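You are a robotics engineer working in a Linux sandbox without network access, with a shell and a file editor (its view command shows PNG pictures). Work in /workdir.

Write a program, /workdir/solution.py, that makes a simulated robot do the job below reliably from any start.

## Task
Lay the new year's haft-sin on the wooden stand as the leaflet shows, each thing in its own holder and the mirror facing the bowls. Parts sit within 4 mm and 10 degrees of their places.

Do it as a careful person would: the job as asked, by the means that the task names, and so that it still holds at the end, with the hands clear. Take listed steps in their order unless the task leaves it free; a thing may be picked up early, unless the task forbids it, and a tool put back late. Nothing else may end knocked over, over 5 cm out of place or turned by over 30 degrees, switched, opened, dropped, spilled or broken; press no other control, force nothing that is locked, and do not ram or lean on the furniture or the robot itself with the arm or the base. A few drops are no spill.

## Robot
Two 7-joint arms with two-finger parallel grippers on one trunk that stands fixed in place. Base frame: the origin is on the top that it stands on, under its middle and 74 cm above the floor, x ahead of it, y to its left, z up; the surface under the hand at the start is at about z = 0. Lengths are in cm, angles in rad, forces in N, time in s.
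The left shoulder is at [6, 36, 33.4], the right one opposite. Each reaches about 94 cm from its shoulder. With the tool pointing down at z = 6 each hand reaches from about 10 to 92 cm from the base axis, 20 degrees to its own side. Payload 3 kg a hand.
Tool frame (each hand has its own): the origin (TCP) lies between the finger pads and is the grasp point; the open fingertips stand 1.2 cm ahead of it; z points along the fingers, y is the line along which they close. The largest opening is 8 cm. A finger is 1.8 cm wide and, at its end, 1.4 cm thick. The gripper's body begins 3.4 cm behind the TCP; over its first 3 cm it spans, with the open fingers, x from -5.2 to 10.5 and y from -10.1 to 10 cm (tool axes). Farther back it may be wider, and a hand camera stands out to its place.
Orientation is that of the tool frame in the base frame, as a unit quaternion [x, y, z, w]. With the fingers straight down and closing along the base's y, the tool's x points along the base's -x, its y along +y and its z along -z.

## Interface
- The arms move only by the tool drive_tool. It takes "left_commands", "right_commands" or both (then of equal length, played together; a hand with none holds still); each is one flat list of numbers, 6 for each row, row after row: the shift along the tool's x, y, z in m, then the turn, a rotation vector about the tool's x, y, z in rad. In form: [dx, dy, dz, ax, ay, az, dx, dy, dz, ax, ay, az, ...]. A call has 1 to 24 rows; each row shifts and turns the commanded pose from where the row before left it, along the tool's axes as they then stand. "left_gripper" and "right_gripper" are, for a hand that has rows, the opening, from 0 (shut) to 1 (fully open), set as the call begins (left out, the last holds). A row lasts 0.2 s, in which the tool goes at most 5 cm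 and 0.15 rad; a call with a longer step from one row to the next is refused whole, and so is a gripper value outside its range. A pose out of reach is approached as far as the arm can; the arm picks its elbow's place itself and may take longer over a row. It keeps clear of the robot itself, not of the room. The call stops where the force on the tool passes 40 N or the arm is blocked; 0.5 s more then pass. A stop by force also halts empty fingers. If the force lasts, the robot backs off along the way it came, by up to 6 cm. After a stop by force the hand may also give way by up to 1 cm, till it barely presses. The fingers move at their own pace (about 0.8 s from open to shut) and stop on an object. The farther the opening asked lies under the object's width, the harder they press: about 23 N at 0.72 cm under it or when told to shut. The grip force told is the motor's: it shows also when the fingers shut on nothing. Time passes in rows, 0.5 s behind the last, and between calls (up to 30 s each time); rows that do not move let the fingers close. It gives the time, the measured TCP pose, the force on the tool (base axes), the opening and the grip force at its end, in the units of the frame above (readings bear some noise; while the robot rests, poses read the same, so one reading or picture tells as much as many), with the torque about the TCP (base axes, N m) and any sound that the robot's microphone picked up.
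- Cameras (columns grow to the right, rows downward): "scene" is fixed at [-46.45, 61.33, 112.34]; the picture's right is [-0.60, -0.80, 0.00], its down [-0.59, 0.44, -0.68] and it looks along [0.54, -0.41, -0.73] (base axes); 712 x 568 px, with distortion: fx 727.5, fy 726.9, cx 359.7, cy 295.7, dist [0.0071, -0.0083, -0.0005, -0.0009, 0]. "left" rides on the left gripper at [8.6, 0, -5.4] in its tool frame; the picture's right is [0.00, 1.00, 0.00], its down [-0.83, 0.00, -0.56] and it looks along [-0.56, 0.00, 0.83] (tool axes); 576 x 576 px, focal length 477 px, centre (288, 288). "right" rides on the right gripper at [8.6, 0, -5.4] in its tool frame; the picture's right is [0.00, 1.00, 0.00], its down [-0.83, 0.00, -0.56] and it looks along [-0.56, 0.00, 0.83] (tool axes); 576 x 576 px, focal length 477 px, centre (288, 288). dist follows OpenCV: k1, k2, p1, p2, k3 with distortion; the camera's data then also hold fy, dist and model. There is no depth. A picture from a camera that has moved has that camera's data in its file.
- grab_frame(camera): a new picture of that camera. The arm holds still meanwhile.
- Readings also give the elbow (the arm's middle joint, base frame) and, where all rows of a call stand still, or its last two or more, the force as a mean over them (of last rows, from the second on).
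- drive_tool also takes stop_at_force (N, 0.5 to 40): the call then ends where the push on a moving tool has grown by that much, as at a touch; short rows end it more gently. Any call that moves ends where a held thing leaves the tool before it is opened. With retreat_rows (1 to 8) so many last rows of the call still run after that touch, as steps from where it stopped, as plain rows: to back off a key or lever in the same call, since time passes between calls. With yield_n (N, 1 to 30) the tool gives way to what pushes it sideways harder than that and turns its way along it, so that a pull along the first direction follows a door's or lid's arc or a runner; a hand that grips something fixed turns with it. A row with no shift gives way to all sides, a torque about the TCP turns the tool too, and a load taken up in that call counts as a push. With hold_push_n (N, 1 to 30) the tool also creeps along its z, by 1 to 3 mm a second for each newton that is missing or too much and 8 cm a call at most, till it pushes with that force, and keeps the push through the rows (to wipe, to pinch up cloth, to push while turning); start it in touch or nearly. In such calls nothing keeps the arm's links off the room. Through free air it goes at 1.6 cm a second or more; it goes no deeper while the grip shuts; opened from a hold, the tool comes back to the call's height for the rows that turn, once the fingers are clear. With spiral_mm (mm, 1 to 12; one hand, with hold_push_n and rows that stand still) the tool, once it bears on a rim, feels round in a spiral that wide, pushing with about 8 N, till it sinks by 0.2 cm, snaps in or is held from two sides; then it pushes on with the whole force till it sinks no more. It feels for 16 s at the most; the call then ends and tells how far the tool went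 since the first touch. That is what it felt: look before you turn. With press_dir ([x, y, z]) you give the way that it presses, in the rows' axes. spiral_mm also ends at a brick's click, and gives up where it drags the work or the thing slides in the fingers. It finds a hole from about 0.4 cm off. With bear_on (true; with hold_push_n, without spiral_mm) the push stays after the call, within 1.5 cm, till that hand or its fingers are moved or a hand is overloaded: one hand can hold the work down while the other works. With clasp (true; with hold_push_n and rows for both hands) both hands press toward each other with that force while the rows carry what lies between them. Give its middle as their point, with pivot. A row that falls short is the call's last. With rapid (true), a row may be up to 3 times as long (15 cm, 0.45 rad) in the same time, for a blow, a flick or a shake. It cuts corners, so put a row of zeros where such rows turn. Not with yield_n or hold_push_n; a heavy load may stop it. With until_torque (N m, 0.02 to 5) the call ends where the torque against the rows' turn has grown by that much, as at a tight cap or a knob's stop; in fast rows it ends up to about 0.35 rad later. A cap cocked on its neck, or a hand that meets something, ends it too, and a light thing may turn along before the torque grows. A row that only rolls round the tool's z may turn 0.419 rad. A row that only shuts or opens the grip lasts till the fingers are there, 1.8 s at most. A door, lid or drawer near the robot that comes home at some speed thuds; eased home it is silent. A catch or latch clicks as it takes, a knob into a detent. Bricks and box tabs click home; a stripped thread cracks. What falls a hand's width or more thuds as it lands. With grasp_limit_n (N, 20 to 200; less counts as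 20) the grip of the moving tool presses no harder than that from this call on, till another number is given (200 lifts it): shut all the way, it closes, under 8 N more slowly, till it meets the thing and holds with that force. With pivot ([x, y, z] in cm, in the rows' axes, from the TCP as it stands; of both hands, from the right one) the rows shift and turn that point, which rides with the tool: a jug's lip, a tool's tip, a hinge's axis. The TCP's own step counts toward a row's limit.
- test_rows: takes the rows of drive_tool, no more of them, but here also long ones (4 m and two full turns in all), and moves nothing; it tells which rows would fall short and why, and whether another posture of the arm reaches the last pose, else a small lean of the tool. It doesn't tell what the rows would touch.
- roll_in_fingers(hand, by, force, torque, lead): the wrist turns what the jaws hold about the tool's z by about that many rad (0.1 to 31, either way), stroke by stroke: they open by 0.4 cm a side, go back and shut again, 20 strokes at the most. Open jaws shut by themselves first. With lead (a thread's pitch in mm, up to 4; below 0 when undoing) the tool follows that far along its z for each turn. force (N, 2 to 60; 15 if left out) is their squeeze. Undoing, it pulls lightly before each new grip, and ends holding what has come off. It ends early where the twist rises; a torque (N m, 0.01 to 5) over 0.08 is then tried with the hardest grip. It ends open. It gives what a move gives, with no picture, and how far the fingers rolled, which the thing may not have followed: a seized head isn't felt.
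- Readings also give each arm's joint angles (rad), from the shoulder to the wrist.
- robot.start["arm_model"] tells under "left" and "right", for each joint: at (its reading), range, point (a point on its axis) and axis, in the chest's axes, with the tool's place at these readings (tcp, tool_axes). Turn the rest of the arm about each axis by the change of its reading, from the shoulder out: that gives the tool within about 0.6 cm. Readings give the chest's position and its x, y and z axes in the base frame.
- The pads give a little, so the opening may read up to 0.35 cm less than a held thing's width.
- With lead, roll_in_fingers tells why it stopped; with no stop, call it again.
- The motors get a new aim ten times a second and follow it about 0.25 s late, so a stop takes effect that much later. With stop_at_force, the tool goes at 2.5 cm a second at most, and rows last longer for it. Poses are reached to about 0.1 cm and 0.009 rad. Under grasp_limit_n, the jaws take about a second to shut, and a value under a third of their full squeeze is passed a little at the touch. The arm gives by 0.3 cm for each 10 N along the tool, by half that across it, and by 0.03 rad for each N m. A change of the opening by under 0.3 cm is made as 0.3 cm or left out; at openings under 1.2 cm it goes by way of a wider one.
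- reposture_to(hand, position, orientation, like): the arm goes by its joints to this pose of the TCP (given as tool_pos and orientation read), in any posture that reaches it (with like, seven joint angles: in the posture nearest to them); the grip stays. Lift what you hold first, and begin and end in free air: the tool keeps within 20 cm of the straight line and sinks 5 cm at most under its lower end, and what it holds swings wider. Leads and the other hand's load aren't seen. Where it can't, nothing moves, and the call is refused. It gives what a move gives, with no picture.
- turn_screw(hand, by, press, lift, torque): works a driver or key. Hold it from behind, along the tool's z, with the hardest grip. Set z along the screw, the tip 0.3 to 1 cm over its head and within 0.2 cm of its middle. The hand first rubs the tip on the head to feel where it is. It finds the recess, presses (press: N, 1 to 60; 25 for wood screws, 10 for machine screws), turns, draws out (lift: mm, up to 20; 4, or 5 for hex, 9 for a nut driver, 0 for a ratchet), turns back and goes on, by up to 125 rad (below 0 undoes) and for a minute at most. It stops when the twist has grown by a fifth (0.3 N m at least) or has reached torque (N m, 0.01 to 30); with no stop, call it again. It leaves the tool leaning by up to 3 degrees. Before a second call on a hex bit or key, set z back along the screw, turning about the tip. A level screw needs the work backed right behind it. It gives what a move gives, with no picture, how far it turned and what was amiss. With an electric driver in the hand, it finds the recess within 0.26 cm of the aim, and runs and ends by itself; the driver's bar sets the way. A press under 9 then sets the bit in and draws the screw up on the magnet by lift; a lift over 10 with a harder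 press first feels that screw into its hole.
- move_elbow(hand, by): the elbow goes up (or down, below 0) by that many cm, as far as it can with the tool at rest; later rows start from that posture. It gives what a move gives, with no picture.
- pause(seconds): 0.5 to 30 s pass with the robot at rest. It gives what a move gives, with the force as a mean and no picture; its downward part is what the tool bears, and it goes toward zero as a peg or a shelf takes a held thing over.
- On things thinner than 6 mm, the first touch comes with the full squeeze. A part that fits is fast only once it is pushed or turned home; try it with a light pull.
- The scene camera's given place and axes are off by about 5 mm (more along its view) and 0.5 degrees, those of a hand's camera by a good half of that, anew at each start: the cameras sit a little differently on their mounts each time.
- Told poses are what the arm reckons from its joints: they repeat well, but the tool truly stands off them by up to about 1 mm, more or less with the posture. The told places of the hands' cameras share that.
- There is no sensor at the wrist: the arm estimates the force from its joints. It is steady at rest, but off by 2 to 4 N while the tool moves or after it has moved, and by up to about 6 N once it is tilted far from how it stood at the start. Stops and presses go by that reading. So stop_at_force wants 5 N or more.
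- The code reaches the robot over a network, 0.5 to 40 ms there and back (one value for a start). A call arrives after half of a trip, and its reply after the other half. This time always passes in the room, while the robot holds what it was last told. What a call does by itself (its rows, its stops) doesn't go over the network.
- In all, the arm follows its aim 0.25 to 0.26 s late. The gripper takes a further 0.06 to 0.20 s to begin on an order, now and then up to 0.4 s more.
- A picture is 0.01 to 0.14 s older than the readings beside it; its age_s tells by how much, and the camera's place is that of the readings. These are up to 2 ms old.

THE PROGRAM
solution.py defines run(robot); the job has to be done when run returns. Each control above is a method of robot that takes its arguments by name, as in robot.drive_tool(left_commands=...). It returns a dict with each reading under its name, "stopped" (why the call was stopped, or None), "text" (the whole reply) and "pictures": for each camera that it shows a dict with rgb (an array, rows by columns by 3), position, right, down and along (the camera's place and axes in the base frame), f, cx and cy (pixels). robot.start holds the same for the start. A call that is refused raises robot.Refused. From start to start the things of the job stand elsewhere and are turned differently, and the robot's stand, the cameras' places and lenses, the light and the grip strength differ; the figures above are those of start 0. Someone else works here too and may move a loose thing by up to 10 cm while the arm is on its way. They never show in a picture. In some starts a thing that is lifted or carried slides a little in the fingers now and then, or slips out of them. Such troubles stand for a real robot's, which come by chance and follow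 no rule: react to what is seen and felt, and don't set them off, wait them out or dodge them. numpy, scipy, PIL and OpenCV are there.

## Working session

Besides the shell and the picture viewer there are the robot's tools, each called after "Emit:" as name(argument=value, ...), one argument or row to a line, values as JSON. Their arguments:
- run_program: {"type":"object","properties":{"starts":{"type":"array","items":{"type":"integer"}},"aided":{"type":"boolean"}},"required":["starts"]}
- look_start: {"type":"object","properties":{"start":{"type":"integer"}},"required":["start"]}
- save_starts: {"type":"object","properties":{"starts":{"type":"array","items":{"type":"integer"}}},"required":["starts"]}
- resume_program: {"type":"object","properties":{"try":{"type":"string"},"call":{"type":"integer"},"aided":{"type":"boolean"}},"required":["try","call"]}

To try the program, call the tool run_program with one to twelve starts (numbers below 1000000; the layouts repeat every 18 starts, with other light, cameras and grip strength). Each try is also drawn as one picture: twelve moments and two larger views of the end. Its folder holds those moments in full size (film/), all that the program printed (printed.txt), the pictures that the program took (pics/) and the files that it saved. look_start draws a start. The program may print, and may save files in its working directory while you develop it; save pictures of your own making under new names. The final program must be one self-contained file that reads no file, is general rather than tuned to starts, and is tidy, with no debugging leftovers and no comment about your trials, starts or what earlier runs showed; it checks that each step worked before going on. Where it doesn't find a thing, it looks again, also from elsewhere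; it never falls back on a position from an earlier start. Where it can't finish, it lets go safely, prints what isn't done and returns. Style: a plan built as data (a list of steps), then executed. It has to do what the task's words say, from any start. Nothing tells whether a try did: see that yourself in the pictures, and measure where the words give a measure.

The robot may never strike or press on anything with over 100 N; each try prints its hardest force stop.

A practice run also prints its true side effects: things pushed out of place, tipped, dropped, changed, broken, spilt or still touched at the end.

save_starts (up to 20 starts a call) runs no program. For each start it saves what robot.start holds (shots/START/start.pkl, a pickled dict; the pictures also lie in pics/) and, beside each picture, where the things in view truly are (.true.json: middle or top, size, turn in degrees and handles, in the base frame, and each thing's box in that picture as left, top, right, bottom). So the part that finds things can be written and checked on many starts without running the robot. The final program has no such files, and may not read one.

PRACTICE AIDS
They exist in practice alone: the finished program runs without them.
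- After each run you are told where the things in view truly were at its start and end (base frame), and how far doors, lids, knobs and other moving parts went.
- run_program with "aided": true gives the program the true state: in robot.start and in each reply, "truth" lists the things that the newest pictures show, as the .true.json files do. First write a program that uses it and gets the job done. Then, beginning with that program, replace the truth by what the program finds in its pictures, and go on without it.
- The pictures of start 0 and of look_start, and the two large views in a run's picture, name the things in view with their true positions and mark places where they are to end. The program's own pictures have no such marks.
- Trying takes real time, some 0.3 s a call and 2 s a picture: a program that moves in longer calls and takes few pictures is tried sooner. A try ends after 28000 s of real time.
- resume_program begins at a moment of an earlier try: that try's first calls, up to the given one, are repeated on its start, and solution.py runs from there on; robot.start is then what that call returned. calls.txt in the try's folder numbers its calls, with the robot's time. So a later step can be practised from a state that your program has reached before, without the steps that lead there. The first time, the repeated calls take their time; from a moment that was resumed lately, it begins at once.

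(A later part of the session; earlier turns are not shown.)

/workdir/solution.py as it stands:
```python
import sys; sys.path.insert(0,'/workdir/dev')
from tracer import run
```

```bash
cd /workdir && sed -n 1400,1720p dev/hs.py
```

```text
            hold = Hold(cost, yaws, (lean, last), grip, kind.width + TIGHT_PLAY, room=TIGHT_ROOM)
            lifts = np.arange(0, 0.8, 0.1)
            tools = shifted(np.tile(hold.tool(thing, yaw), (len(lifts), 1, 1)), lifts[:, None] * UP)
            room = hand_room(tools, hold.gap, solids)
            fits = ((room > TIGHT_ROOM) & (kind.short + lifts * np.cos(lean) < 0.9)
                    & (clearance(moved(tools, HAND_BODY), thing.solids()) > 0))
            if fits.any() and -95 * DEG < last < 60 * DEG:
                best = np.argmin(np.where(fits, 2 * lifts + squeeze(room, TIGHT_ROOM, 0.5), np.inf))
                found.append(replace(hold, cost=cost + 2 * lifts[best], lift=lifts[best]))
    return found


def on_table(goal):
    return goal[2, 3] < 1.2


def toppled(thing):
    """Whether a stout thing lies so far over that it has to be stood on the table first."""
    return thing.kind.stout and tilt(thing.frame) > 35 * DEG


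def plan_routes(arms, thing, goal, things):
    """The ways to bring the thing to the goal, the best first."""
    kind, routes, served = thing.kind, [], 0
    low = [TABLE] + [solid for other in things if other is not thing for solid in other.solids()]
    standing = WALL + MAST + low
    if clearance(moved(goal, kind.hull), [solid for other in things if other.kind.grip and other is not thing
                                          for solid in other.solids()]) < 0:
        return []
    heights = skyline(standing + [replace(solid, grown=-1.5) for arm in arms for solid in arm.chain.foot])
    solids = {arm: (MAST + idle.chain.solids(PARKED), WALL, low) for arm, idle in zip(arms, arms[::-1])}
    if lies(thing.frame):
        holds = fallen_holds(thing, goal, standing)
        tools = np.array([hold.tool(thing, hold.yaws[0][0]) for hold in holds]).reshape(-1, 4, 4)
        holds = [holds[i] for i in {i for arm in arms for i in footholds(arm, tools, solids[arm])[0]}]
    else:
        thing = replace(thing, frame=pose(thing.place, heading(thing.frame) * UP))
        holds = upright_holds(thing, goal)
    spot = goal[:3, 3] * (1, 1, not on_table(goal))
    for hold in sorted(holds, key=lambda hold: hold.cost):
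        if served == 8 or any(route.cost < 5 + hold.cost for route in routes):
            break
        grasp = hold.tool(thing, hold.yaws[0][0])
        held, release = hold.held(thing, grasp), tool_pose([0, 0, 0, 0, hold.leans[1]])
        under = np.r_[(release @ held)[:2, 3], moved(release @ held, kind.hull)[:, 2].min()]
        picks = roomy_stances(hold, 0, thing.place, (thing.place - grasp[:3, 3]) @ grasp[:3, :3], standing)
        places = roomy_stances(hold, 1, spot, under @ release[:3, :3], standing)
        load = np.vstack([hand_points(kind.width)[::2], *[solid.at(held).filling() for solid in kind.solids]])
        found = [route for arm in arms if len(picks[0]) and len(places[0])
                 for route in routes_with(arm, hold, picks, places, load, solids[arm], heights)]
        routes, served = routes + found, served + bool(found)
    return sorted(routes, key=lambda route: route.cost)


def varied(routes, count=6):
    """The best routes of which no two are alike."""
    chosen = []
    for route in routes:
        if all(route.arm is not other.arm or np.abs(route.joints - other.joints).max() > 0.6
               or abs(route.carry[-1, 3] - other.carry[-1, 3]) > 0.8 for other in chosen):
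            chosen.append(route)
    return chosen[:count]


def free_spots(arms, thing, things):
    """Poses for the thing on the table with room all round, those handy for both arms first."""
    spots = grid(np.arange(12, 64, 3), np.arange(-57, 58, 3), [0])
    solids = WALL + MAST + [solid for arm in arms for solid in arm.chain.foot]
    solids += [solid for other in things if other is not thing for solid in other.solids()]
    room = clearance(spots[:, None] + 1.5 * UP, solids, enough=12.0)
    reach = np.array([np.linalg.norm(spots[:, :2] - arm.chain.shoulder[:2], axis=1) for arm in arms])
    chosen = []
    for i in np.argsort(np.square((reach - 48) / 12).sum(0) - room):
        if room[i] > 5 and all(np.linalg.norm(spots[i] - spot) > 9 for spot in [thing.place, *chosen]):
            chosen.append(spots[i])
    if thing.kind.stout:
        return [pose(spot) for spot in chosen[:8]]
    flat = pose(thing.kind.width / 2 * UP, (0, np.pi / 2, 0)) @ pose(-thing.kind.middle)
    return [pose(spot, turn * DEG * UP) @ flat for spot in chosen[:4] for turn in range(0, 360, 60)]


def detours(arms, thing, goal, things):
    """Moves, of the thing or of one in its way, that bring it nearer to a route to the goal."""
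    def can_go_on(thing, things):
        goals = free_spots(arms, thing, things)[:2] if toppled(thing) else [goal]
        return any(plan_routes(arms, thing, one, things) for one in goals)

    def remoteness(other):
        apart = min(np.linalg.norm(other.middle - place) for place in (thing.middle, goal[:3, 3]))
        return apart + 15 * bool(other.holder)

    movers = [other for other in things if other.kind.stout or other.kind.grip and lies(other.frame)]
    for mover in sorted(movers, key=remoteness)[:5]:
        without, misses = [other for other in things if other is not mover], 0
        for spot in free_spots(arms, mover, things) if mover is thing or can_go_on(thing, without) else ():
            after = replace(mover, frame=spot)
            if misses < 4 and (mover is thing and toppled(thing)
                               or can_go_on(after if mover is thing else thing, [*without, after])):
                if plan_routes(arms, mover, spot, things):
                    yield mover, spot
                misses += 1


# ------------------------------------------------------------------------------ looking about

# Views of the table, for the left hand and mirrored for the right: target, distance, yaw, lean.
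SURVEY = [((50, 16, 0), 58, 0, -15), ((18, 18, 0), 55, 0, -45), ((18, 56, 0), 55, 40, -35),
          ((50, 52, 0), 58, 10, -15)]
STAND_VIEWS = [(70, -22), (0, -5), (-90, -15), (-160, -28)]
SEARCH_SPOTS = grid([8, 28, 48, 66], np.linspace(-66, 66, 7), [0])
UNSEEN = {"leaflet": box((45, 80), (-90, 90), (0, 27)),       # where these may be till they are found
          "mirror": box((-5, 80), (-90, 90), (0, 18))}
MOVABLE = [name for name, kind in KINDS.items() if kind.grip]
FINDING_ORDER = [["stand"], ["leaflet"], ["rack"], ["egg rest"], ["mirror"], MOVABLE]


@dataclass
class Outlook:
    """A posture to look from."""
    cost: float
    along: np.ndarray              # the way that the camera looks
    joints: np.ndarray


class Scene:
    """What is known of the table, and the looks of the empty hands that keep it up to date."""

    def __init__(self, robot):
        readings = dict(robot.start)
        self.arms = [Arm(robot, readings, side) for side in ("left", "right")]
        self.things, self.last_seen = [], {}

    def named(self, name):
        return next((thing for thing in self.things if thing.name == name), None)

    def missing(self, names):
        return [name for name in names
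                if sum(thing.name == name for thing in self.things) < KINDS[name].count]

    def lose(self, thing, place):
        self.things.remove(thing)
        self.last_seen[thing.name] = np.array([*place[:2], 2.0])

    def other(self, arm):
        return self.arms[arm is self.arms[0]]

    def room_along(self, arm, postures):
        """The room that the arm has in these postures: to the robot, and to everything else."""
        idle = self.other(arm)
        standing = [solid for thing in self.things for solid in thing.solids()]
        standing += [solid for name, solid in UNSEEN.items() if not self.named(name)]
        return arm.chain.room(postures, MAST + idle.chain.solids(idle.joints), [TABLE, *WALL, *standing])

    def travel(self, arm, q):
        """Take the empty hand to a posture, over everything on the table; tells whether it could."""
        def cost(way):
            own, world = (excused(room) for room in self.room_along(arm, way))
            return crowding(own - 1.5, world).max() + 0.01 * len(way)

        if arm.tool[2, 3] < TRAVEL_HEIGHT - 1:
            arm.drive([at_height(arm.tool, TRAVEL_HEIGHT)])
        if arm.gap < OPEN - 0.2:
            arm.set_gap(OPEN)
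        tried = []
        while np.abs(arm.joints - q).max() > 0.03:
            ways = joint_ways(arm.joints, q)
            for count in (5, len(ways)):
                costs = [np.inf if i in tried else cost(way) for i, way in enumerate(ways[:count])]
                if min(costs) < np.inf:
                    break
            tried.append(np.argmin(costs))
            if min(costs) == np.inf or len(tried) > 4:
                return False
            if arm.swing(ways[tried[-1]]):
                break
        return True

    def take_over(self, arm):
        """Get the other arm out of this one's way."""
        if np.abs(self.other(arm).joints - PARKED).max() > 0.3:
            self.travel(self.other(arm), PARKED)

    def ease(self, arm, postures):
        """What it costs to look from these postures; endless where there is too little room."""
        own, world = self.room_along(arm, postures)
        return 2 * arm.chain.strain(postures) + crowding(own - 1.5, world - 1.0)

    def look_from(self, arm, target, distance, yaw, lean):
        """A list with the view from there, or an empty one if the arm can't get there."""
        self.take_over(arm)
        postures = arm.chain.postures(viewpoint(target, distance, yaw * arm.sign * DEG, lean * DEG)[None])[1]
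        for q in postures:
            if self.ease(arm, q[None])[0] < np.inf and self.travel(arm, q):
                return [picture(arm)]
        return []

    def outlooks(self, arm, target, distances, leans, screens=()):
        """Postures with a free sight of the target, the easiest first."""
        screens = [*screens, *MAST, *[solid for one in self.arms for solid in one.chain.foot]]
        screens += [solid for thing in self.things for solid in thing.solids()
                    if not thing.kind.floor and np.linalg.norm((thing.middle - target)[:2]) > 2]
        sides = grid(distances, np.arange(-180, 180, 15) * DEG, np.array(leans) * DEG)
        tools = np.array([viewpoint(target, *side) for side in sides])
        index, postures = arm.chain.postures(tools)
        before_mast = tools[index, 0, 3] > -2
        index, postures = index[before_mast], postures[before_mast]
        if not len(index):
            return []
        sights = np.linspace(target, moved(tools[index], CAMERA_AT[None])[:, 0], 30, axis=1)[:, 2:]
        screened = squeeze(clearance(sights, screens), 0.5, 3)
        costs = self.ease(arm, postures) + 0.1 * sides[index, 0] + 2 * screened
        return [Outlook(costs[i], tools[index[i], :3, :3] @ CAMERA_ALONG, postures[i])
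                for i in np.argsort(costs) if costs[i] < np.inf]

    def views_from(self, arm, outlooks, count, apart, views=()):
        """These views and more, up to the count, from the first outlooks that are this angle apart."""
        views = list(views)
        for outlook in outlooks:
            new = all(outlook.along @ view.frame[:3, 2] < np.cos(apart) for view in views)
            if len(views) < count and new and self.travel(arm, outlook.joints):
                views.append(picture(arm))
        return views

    def look_round(self, target, count, distances=(38, 48)):
        """Up to this many views of a place, from sides that are well apart."""
        views = []
        for arm in sorted(self.arms, key=lambda arm: abs(np.linalg.norm(target - arm.chain.shoulder) - 50)):
            if len(views) < count:
                self.take_over(arm)
                outlooks = self.outlooks(arm, target, distances, (0, -15))
                views = self.views_from(arm, outlooks, count, 30 * DEG, views)
        return views

    def confirmed(self, thing):
        """Whether a sighting is good, or else is borne out by a closer look."""
        views = self.look_round(thing.middle, 2) if thing.kind.grip and thing.quality < SURE else []
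        if views:
            seen = remeasured(views, thing, self.things, 0.7)
            thing.frame, thing.quality = seen.frame, seen.quality
        return thing.quality > FOUND

    def take_stock(self, names, views):
        """Enter what the views show of these kinds, and look for the rest where they show least."""
        def enter(views):
            for group in FINDING_ORDER:
                found = find(views, self.missing(name for name in group if name in names), self.things, HINT)
                self.things += [thing for thing in found if self.confirmed(thing)]

        def coverage(spot):
            return sum(view.shows(Thing("apple", pose(spot)), self.things) > 0.9 for view in views)

        enter(views)
        for spot in sorted(SEARCH_SPOTS, key=coverage) if self.missing(names) else ():
            enter(self.look_round(spot, 2))
            if not self.missing(names):
                return

    def survey(self):
        """Find the stand, set the cameras right by its holders, and find everything round it."""
        for arm in self.arms:
            back = shifted(arm.tool, (min(0, 58 - arm.tool[0, 3]), 0, 2))
            arm.drive([back, at_height(back, 40)])
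        for arm in sorted(self.arms, key=lambda arm: -arm.sign * arm.tool[1, 3]):
            self.travel(arm, PARKED)
        views = [view for arm in self.arms for target, *rest in SURVEY
                 for view in self.look_from(arm, np.array(target) * (1, arm.sign, 1), *rest)]
        self.take_stock(["stand"], views)
        stand = self.named("stand")
        if not stand:
            raise DeadEnd("the stand was not found")
        top = stand.place + STAND_TOP * UP
        for arm in self.arms[::-1]:
            close = [view for side in STAND_VIEWS for view in self.look_from(arm, top, 42, *side)]
            fit = calibrate(close, stand) if len(close) > 1 else None
            if not fit or fit.agreed < 0.6:
                raise DeadEnd("the stand's holders could not be made out")
            stand.frame = arm.stand = fit.frame
            views += close
        self.take_stock(KINDS, views)

    def search(self, name):
        """Look for a thing, upright or fallen: where it was last seen, then all over the table."""
        near = self.last_seen.get(name, self.named("stand").place)
        for spot in [near, *sorted(SEARCH_SPOTS, key=lambda spot: np.linalg.norm(spot - near))]:
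            for glimpsed in glimpses(self.look_round(spot, 2), name, self.things)[:1]:
                views = self.look_round(glimpsed.middle, 3, (30, 38, 48))
                seen = find_anyhow(views, name, self.things)
                if seen:
                    self.things.append(seen)
                    for view in views:
                        self.refresh(view, but=seen)
                    return
        raise DeadEnd(f"the {name} was not found")

    def find_lost(self):
        while self.missing(MOVABLE):
            self.search(self.missing(MOVABLE)[0])

    def refresh(self, view, but=None):
        """Bring the loose things up to date with a view; gives those that it should show but doesn't."""
        unsure = [thing for thing in self.things if thing.kind.grip and not thing.holder and thing is not but]
        gone = []
        for thing in unsure[:]:
            if view.shows(thing, self.things) > 0.7 and view.depth(thing.middle) < 65:
                seen = remeasured([view], thing, self.things, 0.5)
                if seen.there:
                    thing.frame = seen.frame
                    unsure.remove(thing)
                else:
                    gone.append(thing)
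        sure = [thing for thing in self.things if thing not in unsure]
        for seen in find([view], {thing.name for thing in unsure}, sure):
            thing = min((thing for thing in unsure if thing.name == seen.name),
                        key=lambda thing: np.linalg.norm(thing.place - seen.place))
            if (not lies(thing.frame) and np.linalg.norm(thing.place - seen.place) < 13
                    and (thing in gone or seen.quality > 0.8 and view.depth(seen.middle) < 65)):
                thing.frame = seen.frame
                gone = [other for other in gone if other is not thing]
        return gone

    def review_stand(self, count):
```

```bash
cd /workdir && sed -n 1720,2050p dev/hs.py
```

```text
    def review_stand(self, count):
        """Look whether the stand is still in its place, and follow it if not; gives the views."""
        stand = self.named("stand")
        views = self.look_round(stand.place + STAND_TOP * UP, count)
        guesses = [stand, *find(views, ["stand"], [])] if views else []
        seen = max((measured(views, guess, self.things, (0.5, 0.5, 0, 0, 0, DEG)) for guess in guesses),
                   key=lambda seen: seen.agreed, default=stand)
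        shift = seen.frame @ np.linalg.inv(stand.frame)
        if seen.quality > FOUND and np.linalg.norm(seen.place - stand.place) + 20 * abs(heading(shift)) > 0.3:
            for thing in [stand, *[thing for thing in self.things if thing.holder]]:
                thing.frame = shift @ thing.frame
            for arm in self.arms:
                arm.stand = shift @ arm.stand
        return views

    def stand_shift(self, view, near):
        """The move that takes the stand, round a pose on it, to where the view shows it."""
        stand = self.named("stand")
        seen, pushed = (measured([view], replace(stand, frame=view.arm.stand), self.things,
                                 (size, size, 0.08, 0, 0, 1.4 * size * DEG), near) for size in (0.15, 0.4))
        return (pushed if pushed.agreed > seen.agreed + 0.1 else seen).frame @ np.linalg.inv(stand.frame)


def excused(room):
    """The room along a way, with what its two ends lack made up near them."""
    first, last = LINK_ROOM + 0.5 - room[[0, -1]]
    fading = 0.15 * np.arange(len(room))
    return room + np.maximum(first - fading, last - fading[::-1]).clip(0)


def picture(arm):
    """A view from the arm's camera, once the arm has come to rest."""
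    arm.call("pause", seconds=0.5)
    return View(arm, arm.robot.grab_frame(camera=arm.side)["pictures"][arm.side])


# ------------------------------------------------------------------------------ doing the job

HOVER = 2.5                        # of a foot over its holder, where both are measured
TOUCH = 6.0                        # N
SEAT_TRIES = [(0, 0), (0, 0), (1, 0), (-1, 0), (0, 1), (0, -1), (2, 0), (-2, 0)]   # across and along the jaws
FAR_SLIDE = (0.8, 0.15, 0.7, 0.04, 0.15, 0.04)         # how far a thing may have slid in the jaws
SAG = 5.0                          # how much lower it may hang once the jaws have caught it again
ATTEMPTS = 10                      # for each step of the plan
IN_PLACE = (0.3, 0.37)             # how far a laid thing may be off: at first, and once it was laid anew
UPRIGHT = 8 * DEG


class Job(Scene):
    """Takes the things to their holders."""

    def __init__(self, robot):
        super().__init__(robot)
        self.attempts, self.layings = Counter(), Counter()

    def goal(self, holder):
        return self.named("stand").frame @ pose((HOLDERS[holder].x, HOLDERS[holder].y, STAND_TOP))

    def undone(self):
        return [step for step in PLAN if all(thing.holder != step["holder"] for thing in self.things)]

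    def line_up(self, thing, goal):
        """Bring a hand over the thing, in a posture from which it can reach the goal; gives its route."""
        for _ in range(4):
            planned = [other.middle for other in self.things]
            for route in varied(plan_routes(self.arms, thing, goal, self.things)):
                self.take_over(route.arm)
                if self.travel(route.arm, route.joints) and route.arm.can_follow(route.path):
                    break
            else:
                return None
            if thing in self.refresh(picture(route.arm)):
                self.lose(thing, thing.middle)
                raise Trouble(f"the {thing.name} is not where it was seen")
            if all(np.linalg.norm(other.middle - was) < 1 for other, was in zip(self.things, planned)):
                return route
        raise Trouble(f"the things round the {thing.name} keep moving")

    def pick(self, route, thing):
        """Grasp the thing; gives its frame in the tool's."""
        arm, hold, yaw = route.arm, route.hold, route.carry[0, 3]
        entry = backed(hold.tool(thing, yaw), ENTRY)
        arm.move([at_height(entry, TRAVEL_HEIGHT), entry], gap=hold.gap)
        seen = remeasured([picture(arm)], thing, self.things, 0.4)
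        if not seen.there:
            self.lose(thing, thing.middle)
            raise Trouble(f"the {thing.name} is not under the hand")
        thing.frame, thing.holder = seen.frame, None
        grasp = hold.tool(thing, yaw)
        arm.move([backed(grasp, ENTRY - 1)])
        if not arm.drive([grasp], stop_at_force=10):
            arm.set_gap(0)
        if not grips(arm, thing):
            self.lose(thing, thing.middle)
            let_go(arm, hold)
            raise Trouble(f"the fingers did not get hold of the {thing.name}")
        return hold.held(thing, arm.tool)

    def watch(self, arm, thing, count):
        """Up to this many views by the other hand of what this one holds, low and along the jaws."""
        watcher = self.other(arm)
        screens = [ball(point, 0.5) for point in moved(arm.tool, HAND_BODY)]
        screens += [ball(*one) for one in zip(arm.chain.balls(arm.joints[None])[1][0], LINK_RADII)]
        outlooks = self.outlooks(watcher, thing.place + 1.5 * UP, (24, 30, 38, 46), (0, 10, 20, 30), screens)
        outlooks.sort(key=lambda one: one.cost - 14 * (one.along @ arm.tool[:3, 1]) ** 2)
        return self.views_from(watcher, outlooks, count, apart=28 * DEG)

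    def sight_in_hand(self, arm, thing, held, goal, watched):
        """Measure the held thing against the stand; gives its frame in the tool's, and the goal.

        The grasp tells its height better than views do, unless both hands' show that it has slid.
        """
        thing.frame = arm.tool @ held
        views = self.watch(arm, thing, watched) if watched else []
        check_grip(arm, thing)
        own = picture(arm)
        tool, shift = own.tool, self.stand_shift(own, goal)
        for view in views:
            view.screens += [part for part in (*own.screens, moved(tool, HAND_BODY))
                             if view.depth(part).min() < view.depth(tool[:3, 3])]
            view.told = shift @ np.linalg.inv(self.stand_shift(view, goal)) @ view.told
        thing.frame = tool @ held
        seen = measured([own, *views], thing, self.things, thing.kind.slide, level(tool))
        seen.frame = shifted(seen.frame, (thing.middle - seen.middle) * UP)
        slid = measured([own, *views], thing, self.things, FAR_SLIDE, level(tool)) if views else seen
        thing.frame = slid.frame if slid.agreed > seen.agreed + 0.25 else seen.frame
        return np.linalg.inv(tool) @ thing.frame, shift @ goal

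    def setting(self, route, thing, held, goal):
        """The tool pose, turned as little as may be, that sets what it holds at the goal.

        Where that is tight the hand goes round the thing, or leaves a stout one askew to settle by itself.
        """
        arm, kind, carried = route.arm, thing.kind, route.arm.tool @ held
        turn = (turn_onto(carried[:3, 2], goal[:3, 2]) if kind.round
                else carried[:3, :3] @ turn_between(carried, goal))
        ways = [(yaw, share) for yaw in (np.arange(-24, 25, 4) * DEG if kind.round else [0])
                for share in ((1, 0.5, 0) if kind.stout else [1])]
        tools = np.array([pose(turn=yaw * UP) @ pose(turn=share * turn) @ arm.tool for yaw, share in ways])
        tools = shifted(tools, goal[:3, 3] - (tools @ held)[:, :3, 3])
        solids = [TABLE] + [solid for other in self.things if other is not thing for solid in other.solids()]
        postures, reached = arm.chain.follow(np.tile(arm.joints, (len(tools), 1)), tools[:, None])
        links, angle = arm.chain.room(postures[:, 0], [], WALL, solids)[1], np.linalg.norm(turn)
        costs = (squeeze(hand_room(tools, route.hold.gap, solids), 0, 0.8) + squeeze(links, 0, 2)
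                 + 9 * ~reached + [4 * abs(yaw) + 25 * (1 - share) * angle for yaw, share in ways])
        if costs.min() == np.inf:
            raise Trouble(f"the hand has no room to set the {thing.name} down as it holds it")
        return tools[np.argmin(costs)]

    def seat(self, route, thing, grasped, holder):
        """Lower the thing into the holder; where it does not go in, lift it, look again and try anew."""
        arm, kind, rim = route.arm, thing.kind, HOLDERS[holder].top - STAND_TOP
        held, seen = grasped, self.goal(holder)
        for tried, aside in enumerate(SEAT_TRIES):
            arm.move([shifted(self.setting(route, thing, held, seen), (rim + HOVER) * UP)], stride=2.0)
            watched = min(kind.watched + tried, 2)
            held, seen = self.sight_in_hand(arm, thing, grasped, self.goal(holder), watched)
            aim = shifted(seen, kind.leeway * level(arm.tool)[:3, :2] @ aside)
            arm.move([shifted(self.setting(route, thing, held, aim), (rim + HOVER - 0.5) * UP)], stride=0.8)
            seated = insert(arm, shifted(arm.tool, aim[:3, 3] - (arm.tool @ held)[:3, 3]), rim, kind.footed)
            check_grip(arm, thing)
            thing.frame = arm.tool @ held
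            if seated:
                return
            arm.move([shifted(arm.tool, UP)])
        raise Trouble(f"the {thing.name} does not go down into its place")

    def bring(self, route, thing, holder=None):
        """Take the thing into the holder, or else to the table; after trouble put back what is held."""
        arm, way = route.arm, tool_pose(route.carry)
        held = self.pick(route, thing)
        grasp, origin = arm.tool, thing.frame
        try:
            arm.move([at_height(grasp, way[0, 2, 3])], stride=1.5)
            check_grip(arm, thing)
            arm.move(way, stride=3.0, swing=0.1)
            check_grip(arm, thing)
            if holder:
                self.seat(route, thing, held, holder)
            else:
                set_down(arm, [], route.release)
                check_grip(arm, thing)
                thing.frame = route.release @ held
        except Trouble:
            arm.call("pause", seconds=1)
            self.take_over(arm)
            if arm.gap > 0.3:
                nearest = np.argmin(np.linalg.norm(way[:, :2, 3] - arm.tool[:2, 3], axis=1))
                back = shifted(way[nearest::-1], SAG * UP)
                set_down(arm, [at_height(arm.tool, back[0, 2, 3]), *back], grasp)
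                thing.frame = origin
                let_go(arm, route.hold)
            else:
                self.lose(thing, arm.tool[:3, 3])
            raise
        self.take_over(arm)
        if lies(origin) and not holder:
            self.lose(thing, thing.middle)
        let_go(arm, route.hold)

    def sits(self, thing, holder, views, spread):
        """Whether the views, each set right by the stand, show the thing in the holder."""
        if not views:
            return False
        goal = self.goal(holder)
        for view in views:
            view.told = np.linalg.inv(self.stand_shift(view, goal)) @ view.told
        thing.frame, wanted = goal, replace(thing, frame=goal).middle
        seen = measured(views, thing, self.things, spread, pose(wanted))
        thing.frame, thing.quality = faced(views, seen), seen.quality
        off = thing.middle - wanted
        return (seen.there and max(np.hypot(*off[:2]), abs(off[2])) < IN_PLACE[self.layings[holder] > 1]
                and np.linalg.norm(turn_between(goal, thing.frame)) < UPRIGHT)

    def check(self, thing, holder, views):
        """Whether the thing sits in the holder; where the views leave a doubt, look round it."""
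        thing.frame = self.goal(holder)
        laid = (self.sits(thing, holder, views, (0.3, 0.3, 0, 0.03, 0.03, 0)) and thing.quality > 0.8
                or self.sits(thing, holder, self.look_round(thing.middle, 3), (0.6, 0.6, 0.5, 0.12, 0.12, 0)))
        thing.holder = holder if laid else None
        return laid

    def make_way(self, thing, goal):
        """Set the thing, or one that stands in its way, down where that frees a route to the goal."""
        for mover, spot in islice(detours(self.arms, thing, goal, self.things), 4):
            route = self.line_up(mover, spot)
            if route:
                return self.bring(route, mover)
        self.lose(thing, thing.middle)
        raise Trouble(f"no arm can bring the {thing.name} to its place")

    def attempt(self, name, holder):
        """Try once to get a thing of this kind into the holder, or to clear the way for that."""
        self.find_lost()
        goal = self.goal(holder)
        thing = min((thing for thing in self.things if thing.name == name and not thing.holder),
                    key=lambda thing: np.linalg.norm(thing.place - goal[:3, 3]) - 1e3 * lies(thing.frame))
        if np.linalg.norm(thing.place - goal[:3, 3]) < IN_PLACE[1] and tilt(thing.frame) < UPRIGHT:
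            found = thing.frame
            if self.check(thing, holder, []):
                return
            thing.frame = found
        route = None if toppled(thing) else self.line_up(thing, goal)
        if not route:
            return self.make_way(thing, goal)
        self.bring(route, thing, holder)
        self.layings[holder] += 1
        if not self.check(thing, holder, [picture(route.arm)]):
            self.lose(thing, goal[:3, 3])

    def inspect(self):
        """Look over the whole stand, and strike out what no longer sits in its holder."""
        views = self.review_stand(4)
        self.find_lost()
        for thing in [thing for thing in self.things if thing.holder]:
            showing = [view for view in views if view.shows(thing, self.things) > 0.5]
            if not self.check(thing, thing.holder, showing):
                self.lose(thing, thing.middle)

    def execute(self):
        """Work at the first step of the plan that isn't done; inspect after trouble and at the end."""
        while self.undone():
            step = self.undone()[0]
            self.attempts[step["holder"]] += 1
            if self.attempts[step["holder"]] > ATTEMPTS:
                raise DeadEnd(f"the {step['thing']} does not come to sit in the {step['holder']}")
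            try:
                self.attempt(step["thing"], step["holder"])
            except Trouble:
                self.inspect()
            else:
                if not self.undone():
                    self.inspect()


def level(tool):
    """A level frame at the TCP, with y along the jaws."""
    return pose(tool[:3, 3], np.arctan2(-tool[0, 1], tool[1, 1]) * UP)


def grips(arm, thing):
    return 0.88 * thing.kind.width < arm.gap < thing.kind.width + 0.4


def check_grip(arm, thing):
    if not grips(arm, thing):
        raise Trouble(f"the {thing.name} has slipped in the fingers or out of them")


def insert(arm, tool, rim, footed):
    """Lower the hand gently to a pose; tells whether its load came to stand there and not on the rim."""
    def height():
        return (arm.tool[2, 3] - tool[2, 3]) / rim

    touched = (arm.drive([shifted(tool, (rim + 0.3) * UP)], stride=0.4, stop_at_force=TOUCH)
               or arm.drive([shifted(tool, -0.8 * UP)], stride=(rim + 1.3) / 23, stop_at_force=TOUCH))
    if touched and footed and 0.3 < height() < 1.2:
        sank = arm.drive([arm.tool], hold_push_n=3, spiral_mm=5, press_dir=(-UP @ tool[:3, :3]).tolist())
        return height() < (0.55 if sank else 0.3)
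    return touched and height() < 0.3


def set_down(arm, way, tool):
    """Take the hand along a way to just over a pose, and lower it till what it holds touches."""
    arm.drive([*way, shifted(tool, (SAG + 1) * UP)], stride=2.0, swing=0.1)
    arm.drive([at_height(arm.tool, tool[2, 3] - 1)], stride=0.2, stop_at_force=TOUCH)


def let_go(arm, hold):
    """Open the fingers a little, so that the thing settles between them, then wide, and draw them back."""
    arm.set_gap(arm.gap + 0.47)
    arm.set_gap(hold.gap)
    arm.move([backed(arm.tool, ENTRY)], stride=1.0)


def run(robot):
    job = Job(robot)
    try:
        job.survey()
        job.execute()
    except (Trouble, DeadEnd) as reason:
        print(f"Stopped: {reason}.")
    for arm in job.arms:
        job.travel(arm, PARKED)
    for step in job.undone():
        print(f"Not done: step {step['step']}, the {step['thing']} into the {step['holder']}.")
```

```bash
cd /workdir && cp dev/hs.py solution.py && python -c "import ast;ast.parse(open('solution.py').read())" && grep -n "import" solution.py
```

```text
9:from collections import Counter
10:from dataclasses import dataclass, replace
11:from itertools import islice, product
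13:import cv2
14:import numpy as np
15:from scipy.spatial.transform import Rotation
```

Emit:
run_program(
  starts=[100,101,102,103,104,105],
)

```text
start 100: the program ran to its end; ended at 1312 s after 719 calls; force stops 0; side effects: none; picture: runs/033_start100/film.png
truly, at the start (base frame, cm): sumac bowl middle [16.6, -23.4, 2.3], turned -80.0 degrees; samanu bowl middle [21.6, 35.2, 2.0], turned 59.0 degrees; coin bowl middle [40.7, -59.5, 2.0], turned 96.0 degrees; oleaster bowl middle [32.9, 43.5, 2.4], turned -33.0 degrees; vinegar bowl middle [12.9, -6.9, 1.8], turned -101.0 degrees; garlic bowl middle [31.9, -56.2, 2.9], turned 3.0 degrees; small apple middle [35.9, 29.4, 2.6], turned 115.0 degrees; brass mirror middle [54.3, 20.9, 9.1], turned -73.0 degrees; red taper candle middle [49.6, 26.3, 6.3], turned -73.0 degrees; red taper candle middle [53.4, 13.9, 6.3], turned -73.0 degrees; yellow wooden egg middle [24.7, -41.4, 2.7], turned -8.0 degrees; candle holder middle [52.6, 20.4, 1.4], turned -73.0 degrees; leaflet middle [65.6, -40.6, 13.3], turned -87.0 degrees
truly, at the end (base frame, cm): sumac bowl middle [16.6, -23.4, 2.3], turned -80.0 degrees; samanu bowl middle [21.6, 35.2, 2.0], turned 59.0 degrees; coin bowl middle [40.7, -59.5, 2.0], turned 96.0 degrees; oleaster bowl middle [32.9, 43.5, 2.4], turned -33.0 degrees; vinegar bowl middle [12.9, -6.9, 1.8], turned -101.0 degrees; garlic bowl middle [34.6, -1.5, 4.7], turned -149.0 degrees; wheatgrass bowl middle [34.3, -9.9, 6.2], turned 166.0 degrees; small apple middle [34.5, -18.4, 4.4], turned 110.0 degrees; brass mirror middle [41.2, -10.0, 10.1], turned -90.0 degrees; red taper candle middle [40.8, -21.5, 7.3], turned -133.0 degrees; blue wooden egg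 middle [57.7, -3.9, 1.9], turned 23.0 degrees; yellow wooden egg middle [35.0, -26.4, 4.5], turned -44.0 degrees
Stopped: the blue egg does not come to sit in the left cup.
Not done: step 6, the blue egg into the left cup.
Not done: step 7, the samanu into the second front ring.
Not done: step 7, the sumac into the first front ring.
Not done: step 8, the vinegar into the fifth front ring.
Not done: step 8, the oleaster into the fourth front ring.
Not done: step 8, the coins into the third front ring.

start 101: the program ran to its end; ended at 1102 s after 643 calls; force stops 0; side effects: none; picture: runs/033_start101/film.png
truly, at the start (base frame, cm): sumac bowl middle [14.0, -19.7, 2.3], turned -90.0 degrees; samanu bowl middle [13.5, 6.5, 2.0], turned -18.0 degrees; coin bowl middle [22.8, -48.3, 2.0], turned -1.0 degrees; oleaster bowl middle [15.9, -6.1, 2.4], turned 30.0 degrees; vinegar bowl middle [36.7, -65.5, 1.8], turned 129.0 degrees; wheatgrass bowl middle [28.5, 7.6, 4.4], turned 47.0 degrees; small apple middle [30.3, 19.2, 2.6], turned -143.0 degrees; brass mirror middle [49.1, 11.3, 9.1], turned -84.0 degrees; red taper candle middle [45.4, 17.4, 6.3], turned -84.0 degrees; blue wooden egg middle [49.6, -57.7, 2.7], turned -33.0 degrees; red taper candle middle [46.8, 4.5, 6.3], turned -84.0 degrees; yellow wooden egg middle [48.2, -25.7, 2.7], turned -61.0 degrees; leaflet middle [65.1, -39.0, 13.3], turned -90.0 degrees; candle holder middle [47.3, 11.1, 1.4], turned -84.0 degrees; egg rest middle [43.0, -51.5, 1.0], turned -90.0 degrees; wooden stand middle [33.2, -20.0, 2.1], turned -90.0 degrees
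truly, at the end (base frame, cm): sumac bowl middle [27.5, -4.0, 4.1], turned -38.0 degrees; samanu bowl middle [26.8, -12.0, 3.8], turned -14.0 degrees; coin bowl middle [26.5, -20.0, 3.8], turned -138.0 degrees; oleaster bowl middle [26.8, -28.0, 4.2], turned 117.0 degrees; vinegar bowl middle [27.5, -36.1, 3.6], turned 149.0 degrees; garlic bowl middle [34.5, -11.6, 4.7], turned 134.0 degrees; wheatgrass bowl middle [34.3, -20.0, 6.2], turned -171.0 degrees; small apple middle [34.4, -28.5, 4.4], turned 128.0 degrees; brass mirror middle [41.3, -20.0, 10.1], turned -90.0 degrees; red taper candle middle [40.9, -31.5, 7.3], turned -124.0 degrees; blue wooden egg middle [34.9, -3.5, 4.6], turned 41.0 degrees; red taper candle middle [40.8, -8.5, 7.3], turned -103.0 degrees; yellow wooden egg middle [35.0, -36.5, 4.5], turned -149.0 degrees

start 102: the program ran to its end; ended at 979 s after 619 calls; force stops 0; side effects: none; picture: runs/033_start102/film.png
truly, at the start (base frame, cm): sumac bowl middle [32.4, -35.2, 2.3], turned -35.0 degrees; coin bowl middle [38.7, -46.6, 2.0], turned 133.0 degrees; oleaster bowl middle [9.9, 8.1, 2.4], turned 2.0 degrees; garlic bowl middle [16.8, -20.5, 2.9], turned 62.0 degrees; wheatgrass bowl middle [10.1, -1.2, 4.4], turned -75.0 degrees; small apple middle [32.4, 43.1, 2.6], turned -139.0 degrees; brass mirror middle [55.1, 20.1, 9.1], turned -111.0 degrees; red taper candle middle [54.7, 27.3, 6.3], turned -111.0 degrees; blue wooden egg middle [28.1, -25.6, 2.7], turned 16.0 degrees; yellow wooden egg middle [49.9, -21.3, 2.7], turned 15.0 degrees; leaflet middle [65.9, -22.5, 13.3], turned -88.0 degrees; egg rest middle [43.0, -31.5, 1.0], turned -90.0 degrees; candle holder middle [53.5, 20.8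, 1.4], turned -111.0 degrees
truly, at the end (base frame, cm): sumac bowl middle [27.5, 16.0, 4.1], turned -95.0 degrees; samanu bowl middle [26.9, 8.0, 3.8], turned 44.0 degrees; coin bowl middle [26.4, 0.0, 3.8], turned -167.0 degrees; oleaster bowl middle [26.9, -7.9, 4.2], turned 31.0 degrees; vinegar bowl middle [27.4, -16.0, 3.6], turned -167.0 degrees; garlic bowl middle [34.5, 8.5, 4.7], turned 113.0 degrees; wheatgrass bowl middle [34.1, 0.0, 6.2], turned 165.0 degrees; small apple middle [34.4, -8.6, 4.4], turned 49.0 degrees; brass mirror middle [41.2, 0.0, 10.1], turned -90.0 degrees; red taper candle middle [40.8, -11.5, 7.3], turned -141.0 degrees; blue wooden egg middle [34.9, 16.5, 4.5], turned 64.0 degrees; red taper candle middle [40.8, 11.5, 7.3], turned -107.0 degrees; yellow wooden egg middle [34.9, -16.6, 4.5], turned -85.0 degrees

start 103: the program ran to its end; ended at 1293 s after 640 calls; force stops 0; side effects: none; picture: runs/033_start103/film.png
truly, at the start (base frame, cm): sumac bowl middle [17.5, 3.5, 2.3], turned 65.0 degrees; samanu bowl middle [15.0, 16.1, 2.0], turned -126.0 degrees; oleaster bowl middle [25.3, 35.5, 2.4], turned -94.0 degrees; vinegar bowl middle [30.4, -24.6, 1.8], turned 15.0 degrees; garlic bowl middle [14.3, -16.3, 2.9], turned 106.0 degrees; wheatgrass bowl middle [53.9, 24.9, 4.4], turned -15.0 degrees; small apple middle [25.0, 60.0, 2.6], turned -156.0 degrees; brass mirror middle [42.9, 44.9, 9.1], turned -58.0 degrees; red taper candle middle [36.9, 48.7, 6.3], turned -58.0 degrees; blue wooden egg middle [16.4, -5.8, 2.7], turned 112.0 degrees; red taper candle middle [43.8, 37.8, 6.3], turned -58.0 degrees; yellow wooden egg middle [49.2, -6.2, 2.7], turned 167.0 degrees; candle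 holder middle [41.3, 43.9, 1.4], turned -58.0 degrees; leaflet middle [65.0, -17.9, 13.3], turned -86.0 degrees; wooden stand middle [33.2, 10.0, 2.1], turned -90.0 degrees; egg rest middle [43.0, -21.5, 1.0], turned -90.0 degrees
truly, at the end (base frame, cm): sumac bowl middle [17.5, 3.5, 2.3], turned 65.0 degrees; samanu bowl middle [15.0, 16.1, 2.0], turned -126.0 degrees; oleaster bowl middle [25.3, 35.5, 2.4], turned -94.0 degrees; vinegar bowl middle [30.4, -24.6, 1.8], turned 15.0 degrees; garlic bowl middle [14.3, -16.3, 2.9], turned 106.0 degrees; wheatgrass bowl middle [51.2, 3.2, 2.8], turned -59.0 degrees; small apple middle [25.0, 60.0, 2.6], turned -156.0 degrees; brass mirror middle [41.2, 9.9, 10.1], turned -90.0 degrees; red taper candle middle [40.8, -1.5, 7.3], turned -130.0 degrees; blue wooden egg middle [16.4, -5.8, 2.7], turned 112.0 degrees; red taper candle middle [40.8, 21.5, 7.3], turned -78.0 degrees; yellow wooden egg middle [49.2, -6.2, 2.7], turned 167.0 degrees
Stopped: the wheatgrass does not come to sit in the back middle ring.
Not done: step 4, the wheatgrass into the back middle ring.
Not done: step 5, the apple into the back right ring.
Not done: step 5, the garlic into the back left ring.
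Not done: step 6, the yellow egg into the right cup.
Not done: step 6, the blue egg into the left cup.
Not done: step 7, the samanu into the second front ring.
Not done: step 7, the sumac into the first front ring.
Not done: step 8, the vinegar into the fifth front ring.
Not done: step 8, the oleaster into the fourth front ring.
Not done: step 8, the coins into the third front ring.

start 104: the program ran to its end; ended at 811 s after 490 calls; force stops 0; side effects: none; picture: runs/033_start104/film.png
truly, at the start (base frame, cm): sumac bowl middle [14.3, 13.8, 2.3], turned -78.0 degrees; samanu bowl middle [54.0, 43.1, 2.0], turned 167.0 degrees; oleaster bowl middle [32.9, 31.4, 2.4], turned 158.0 degrees; vinegar bowl middle [30.2, -23.6, 1.8], turned 41.0 degrees; garlic bowl middle [17.4, -10.4, 2.9], turned -121.0 degrees; wheatgrass bowl middle [21.7, 39.2, 4.4], turned 58.0 degrees; small apple middle [55.4, 17.5, 2.6], turned 22.0 degrees; brass mirror middle [44.6, 42.0, 9.1], turned -87.0 degrees; red taper candle middle [41.3, 48.3, 6.3], turned -87.0 degrees; blue wooden egg middle [48.8, -3.3, 2.7], turned 13.0 degrees; red taper candle middle [42.0, 35.4, 6.3], turned -87.0 degrees; yellow wooden egg middle [50.0, -28.3, 2.7], turned 116.0 degrees; candle holder middle [42.8, 41.9, 1.4], turned -87.0 degrees; leaflet middle [64.6, -19.6, 13.3], turned -88.0 degrees; wooden stand middle [33.2, 5.0, 2.1], turned -90.0 degrees
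truly, at the end (base frame, cm): sumac bowl middle [27.5, 21.0, 4.1], turned -65.0 degrees; samanu bowl middle [26.8, 13.0, 3.8], turned 67.0 degrees; coin bowl middle [26.4, 5.1, 3.8], turned 1.0 degrees; oleaster bowl middle [26.9, -3.0, 4.2], turned -36.0 degrees; vinegar bowl middle [27.6, -11.1, 3.6], turned 37.0 degrees; garlic bowl middle [34.6, 13.5, 4.7], turned 7.0 degrees; wheatgrass bowl middle [34.2, 5.1, 6.2], turned -85.0 degrees; small apple middle [34.6, -3.6, 4.4], turned 17.0 degrees; brass mirror middle [41.2, 5.0, 10.1], turned -90.0 degrees; red taper candle middle [40.8, -6.5, 7.3], turned 174.0 degrees; blue wooden egg middle [35.0, 21.6, 4.5], turned 37.0 degrees; red taper candle middle [40.8, 16.5, 7.3], turned -111.0 degrees; yellow wooden egg middle [35.1, -11.6, 4.5], turned 23.0 degrees

start 105: the program ran to its end; ended at 794 s after 484 calls; force stops 0; side effects: none; picture: runs/033_start105/film.png
truly, at the start (base frame, cm): sumac bowl middle [10.9, -21.0, 2.3], turned 44.0 degrees; samanu bowl middle [31.1, 35.7, 2.0], turned -138.0 degrees; coin bowl middle [17.1, -45.8, 2.0], turned -99.0 degrees; oleaster bowl middle [11.4, 13.5, 2.4], turned -44.0 degrees; vinegar bowl middle [39.1, -57.7, 1.8], turned 149.0 degrees; garlic bowl middle [32.4, -46.4, 2.9], turned 164.0 degrees; wheatgrass bowl middle [48.7, 38.5, 4.4], turned -36.0 degrees; small apple middle [56.4, 14.5, 2.6], turned 45.0 degrees; brass mirror middle [43.2, 20.7, 9.1], turned -103.0 degrees; red taper candle middle [41.7, 27.7, 6.3], turned -103.0 degrees; blue wooden egg middle [48.9, -37.0, 2.7], turned 50.0 degrees; red taper candle middle [38.8, 15.1, 6.3], turned -103.0 degrees; yellow wooden egg middle [49.1, -24.1, 2.7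], turned -63.0 degrees; leaflet middle [64.4, -33.7, 13.3], turned -89.0 degrees; egg rest middle [43.0, -41.5, 1.0], turned -90.0 degrees; candle holder middle [41.4, 21.1, 1.4], turned -103.0 degrees
truly, at the end (base frame, cm): sumac bowl middle [27.6, 6.0, 4.1], turned 32.0 degrees; samanu bowl middle [26.9, -2.0, 3.8], turned 82.0 degrees; vinegar bowl middle [27.5, -26.0, 3.6], turned -155.0 degrees; garlic bowl middle [34.5, -1.5, 4.7], turned -12.0 degrees; red taper candle middle [40.8, -21.5, 7.3], turned -140.0 degrees; blue wooden egg middle [35.0, 6.5, 4.5], turned 125.0 degrees; yellow wooden egg middle [35.1, -26.6, 4.5], turned -154.0 degrees
```

```bash
cd /workdir; ls runs/033_start100 runs/033_start100/pics | head -30; ls runs/033_start100/pics | wc -l; head -5 runs/033_start100/calls.txt | cut -c1-200; cat dev/wrapper.py dev/sm.sh; cat dev/tracer.py
```

```text
runs/033_start100:
calls.txt
film
film.png
pics
printed.txt
solution.py

runs/033_start100/pics:
000_left.json
000_left.png
000_right.json
000_right.png
000_scene.json
000_scene.png
013_left.json
013_left.png
017_left.json
017_left.png
020_left.json
020_left.png
024_left.json
024_left.png
030_right.json
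030_right.png
034_right.json
034_right.png
037_right.json
037_right.png
041_right.json
252
1 1.4 s drive_tool
2 2.9 s drive_tool
3 5.9 s reposture_to
4 8.0 s reposture_to
5 10.9 s reposture_to
import sys; sys.path.insert(0,'/workdir/dev')
from tracer import run
#!/bin/bash
# short summary of traces: sm.sh 013
for d in /workdir/runs/$1_*; do echo "== $(basename $d) $(tail -1 $d/trace.txt | cut -c1-60) touches $(grep -c 'touch miss' $d/trace.txt) refused $(grep -c refused $d/trace.txt) notravel $(grep -c 'NO TRAVEL' $d/trace.txt) spirals $(grep -c 'it sank' $d/trace.txt) $(grep VERDICT $d/trace.txt | cut -c1-300)"; grep -E "^LAY|TROUBLE|DROP|FOUND|MAKE|sits False|watch False|Error|stopped|NOT SEATED" $d/trace.txt | grep -v -E "refused|it sank|LAY inspect|held thing left" | awk '/^LAY/{l=$0;next}{if(l!=""){print l;l=""};print}' | cut -c1-${2:-130} | head -${3:-25}; done
# dev-only tracing of hs.Job
import resource,faulthandler,sys,pickle,traceback,time,numpy as np,cv2
sys.path.insert(0,'/workdir/dev')
import hs
from hs import *
from devlib import NAMES,vec
LOG=open('trace.txt','w'); VIEWS=[]; STATE={'truth':[],'n':0,'t':0,'job':None}
faulthandler.enable(LOG)
def say(*a): print(*a,file=LOG,flush=True)
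class Spy:
    def __init__(s,r): s._r=r; s.start=r.start; s.Refused=r.Refused
    def __getattr__(s,n):
        f=getattr(s._r,n)
        def g(**k):
            STATE['n']+=1
            r=f(**k)
            if n=='grab_frame': STATE['truth']=r.get('truth') or []; STATE['pic']=r['pictures'][k['camera']]
            if n=='test_rows' and 'fall short' in r['text']: say('   test_rows:',r['text'][:200].replace('\n',' '))
            if r.get('time'): STATE['t']=r['time']
            if 'left the tool' in (r.get('stopped') or ''): say('   DROP at',r['left_tool_pos'] if 'left_commands' in k else r['right_tool_pos'])
            elif r.get('stopped') and not k.get('stop_at_force')==TOUCH: say('   stopped',n,r['stopped'][:75],*([r[x+y] for x in('left','right') for y in('_tool_pos','_joint angles')] if 'limit' in r['stopped'] else []))
            return r
        return g
def true_of(th):
    tr=[t for t in STATE['truth'] if NAMES.get(t['name'])==th.name]
    return min(tr,key=lambda t:np.linalg.norm(np.array(t['centre'])-th.middle)) if tr else None
def true_err(th):
    t=true_of(th)
    if not t: return ''
    return 'err %s truetilt %s'%(np.r_[th.middle[:2]-t['centre'][:2],moved(th.frame,th.kind.hull)[:,2].min()-t['foot_top_z'][0] if lies(th.frame) else th.place[2]-t['foot_top_z'][0]],t['tilt'])
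def wrap(cls,name,before=None,after=None):
    f=getattr(cls,name)
    def g(*a,**k):
        if before: before(*a,**k)
        r=f(*a,**k)
        if after: after(r,*a,**k)
        return r
    setattr(cls,name,g)
def keep(v,arm):
    v.n=len(VIEWS); VIEWS.append(dict(side=arm.side,pic=dict(STATE['pic'],rgb=cv2.imencode('.png',STATE['pic']['rgb'])[1]),gap=arm.gap,mount=arm.camera_mount,fix=arm.camera_fix.copy(),truth=STATE['truth'],fits=[],things=[(t.name,t.frame.copy(),t.holder) for t in STATE['job'].things],tool=arm.tool,call=STATE['n']))
wrap(hs,'picture',after=keep)
wrap(Scene,'__init__',before=lambda job,r:STATE.update(job=job))
def meas(r,views,thing,things,spread,pivot=None):
    names=[sys._getframe(i).f_code.co_name for i in (2,3,4)]
    caller=next(n for n in names if n not in('remeasured','<genexpr>','<listcomp>','g'))
    if caller in('sightings','refresh','refined','worth','find_anyhow'): return
    for w in views: VIEWS[w.n]['fits'].append((caller,r.name,thing.frame.copy(),camera_frame(VIEWS[w.n]['pic'])@np.linalg.inv(w.told)@r.frame))
    P=thing.frame if pivot is None else pivot
    d=vec(np.linalg.inv(P)@r.frame@np.linalg.inv(thing.frame)@P)
    if r.name=='stand':
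        if names[1]=='sight_in_hand' or caller!='stand_shift': say(f'   v{views[0].n} stand a{r.agreed:.2f} {d[:3]}')
    else: say(f'   v{[v.n for v in views]} {caller} {r.name} q{r.quality:.2f} a{r.agreed:.2f} change {d} tilt {tilt(r.frame)/DEG:.1f}',true_err(r))
wrap(hs,'measured',after=meas)
wrap(Scene,'survey',after=lambda r,job:say('survey t',STATE['t'],'views',len(VIEWS),[(t.name,round(t.quality,2)) for t in job.things if t.quality<.7],'missing',job.missing(KINDS),vec(job.named('stand').frame),*[vec(a.camera_fix) for a in job.arms]))
wrap(Job,'attempt',before=lambda job,n,h:say('LAY',n,h,'t',STATE['t'],'call',STATE['n']))
wrap(Job,'inspect',before=lambda job:say('LAY inspect t',STATE['t'],'call',STATE['n']))
wrap(Scene,'search',before=lambda job,*a:say('  SEARCH',a,job.last_seen.get(a[0])),after=lambda r,job,n:found(job.things[-1]))
def found(th):
    say('  FOUND',th.middle,'tilt',round(tilt(th.frame)/DEG),'az',round(azimuth(th.frame)/DEG),'q%.2f a%.2f'%(th.quality,th.agreed),true_err(th),'v',len(VIEWS)-1)
    for v in VIEWS[-3:]:
        v['fits'].append(('search',th.name,th.frame.copy(),th.frame.copy()))
        if true_of(th): v['fallen']=(th.name,true_of(th))
wrap(Scene,'travel',after=lambda r,job,arm,q:r or say('   NO TRAVEL',arm.side,arm.joints,q))
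wrap(Job,'line_up',after=lambda r,job,th,g:say('  route',th.name,r and (r.arm.side,r.carry[0]/[1,1,1,DEG,DEG],r.carry[-1]/[1,1,1,DEG,DEG],round(r.cost,1),r.hold.grip,round(r.hold.lift,1)),'cpu',round(time.process_time())))
wrap(Job,'pick',after=lambda r,job,route,th:say('  held',vec(r)[:3],'gap',route.arm.gap))
def inserted(r,arm,tool,rim,footed): say('   touch miss',arm.tool[:3,3]-tool[:3,3],'gap',arm.gap,'seated' if r else 'NOT SEATED')
wrap(hs,'insert',after=inserted)
wrap(Job,'watch',after=lambda r,job,arm,th,n:say('  watch',len(r)==n,[(round(np.arctan2(*(th.place-v.frame[:3,3])[1::-1])/DEG),round(np.arcsin(unit(v.frame[:3,3]-th.place)[2])/DEG)) for v in r]))
def sat(r,job,th,holder,views,spread):
    if views: say('  sits',r,th.name,'off',th.middle-moved(job.goal(holder),th.kind.middle[None])[0],'tilt %.1f q%.2f'%(tilt(th.frame)/DEG,th.quality))
wrap(Job,'sits',after=sat)
wrap(Job,'make_way',before=lambda *a:say('  MAKE WAY'))
oi=Trouble.__init__
def ti(s,*a):
    say('  TROUBLE',*a,'t',STATE.get('t'),'call',STATE['n'],*([x.gap for x in STATE['job'].arms] if 'fingers' in a[0] else []))
    oi(s,*a)
Trouble.__init__=ti
DeadEnd.__init__=lambda s,*a:(say('  TROUBLE DEADEND',*a),Exception.__init__(s,*a))[1]
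def verdict():
    """true errors of the things against their holders, from the newest truths"""
    last={}
    for v in VIEWS:
        for t in v['truth']:
            n=NAMES.get(t['name'])
            if n=='candle': n+='L' if t['centre'][1]>STATE['job'].named('stand').place[1] else 'R'
            last[n]=t
    if 'stand' not in last: return
    S=true_stand=pose((*last['stand']['centre'][:2],0),(0,0,(last['stand']['yaw']+90)*DEG)); out=[]; ok=True
    for st in PLAN:
        n=st['thing']+({'left socket':'L','right socket':'R'}.get(st['holder'],'')); h=HOLDERS[st['holder']]
        if n not in last: out.append(n+' unseen'); ok=False; continue
        t=last[n]; e=np.r_[np.array(t['centre'][:2])-moved(S,np.array([[h.x,h.y,0]]))[0,:2],t['foot_top_z'][0]-1.8]
        if np.linalg.norm(e)>.21 or t['tilt']>3: out.append(f"{n} {e} tilt {t['tilt']}")
        ok&=np.linalg.norm(e)<.4 and t['tilt']<10
    say('VERDICT','ok' if ok else 'BAD',last['stand']['centre'],*out)
def run(robot,main=None):
    t0=time.process_time()
    try: (main or hs.run)(Spy(robot))
    except Exception: say(traceback.format_exc()[-900:]); print(traceback.format_exc()[-150:])
    try: verdict()
    except Exception: say(traceback.format_exc()[-300:])
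    say('END t',STATE.get('t'),'cpu',round(time.process_time()-t0),'views',len(VIEWS),'MB',resource.getrusage(0).ru_maxrss//1024); pickle.dump(VIEWS,open('views.pkl','wb'))
```

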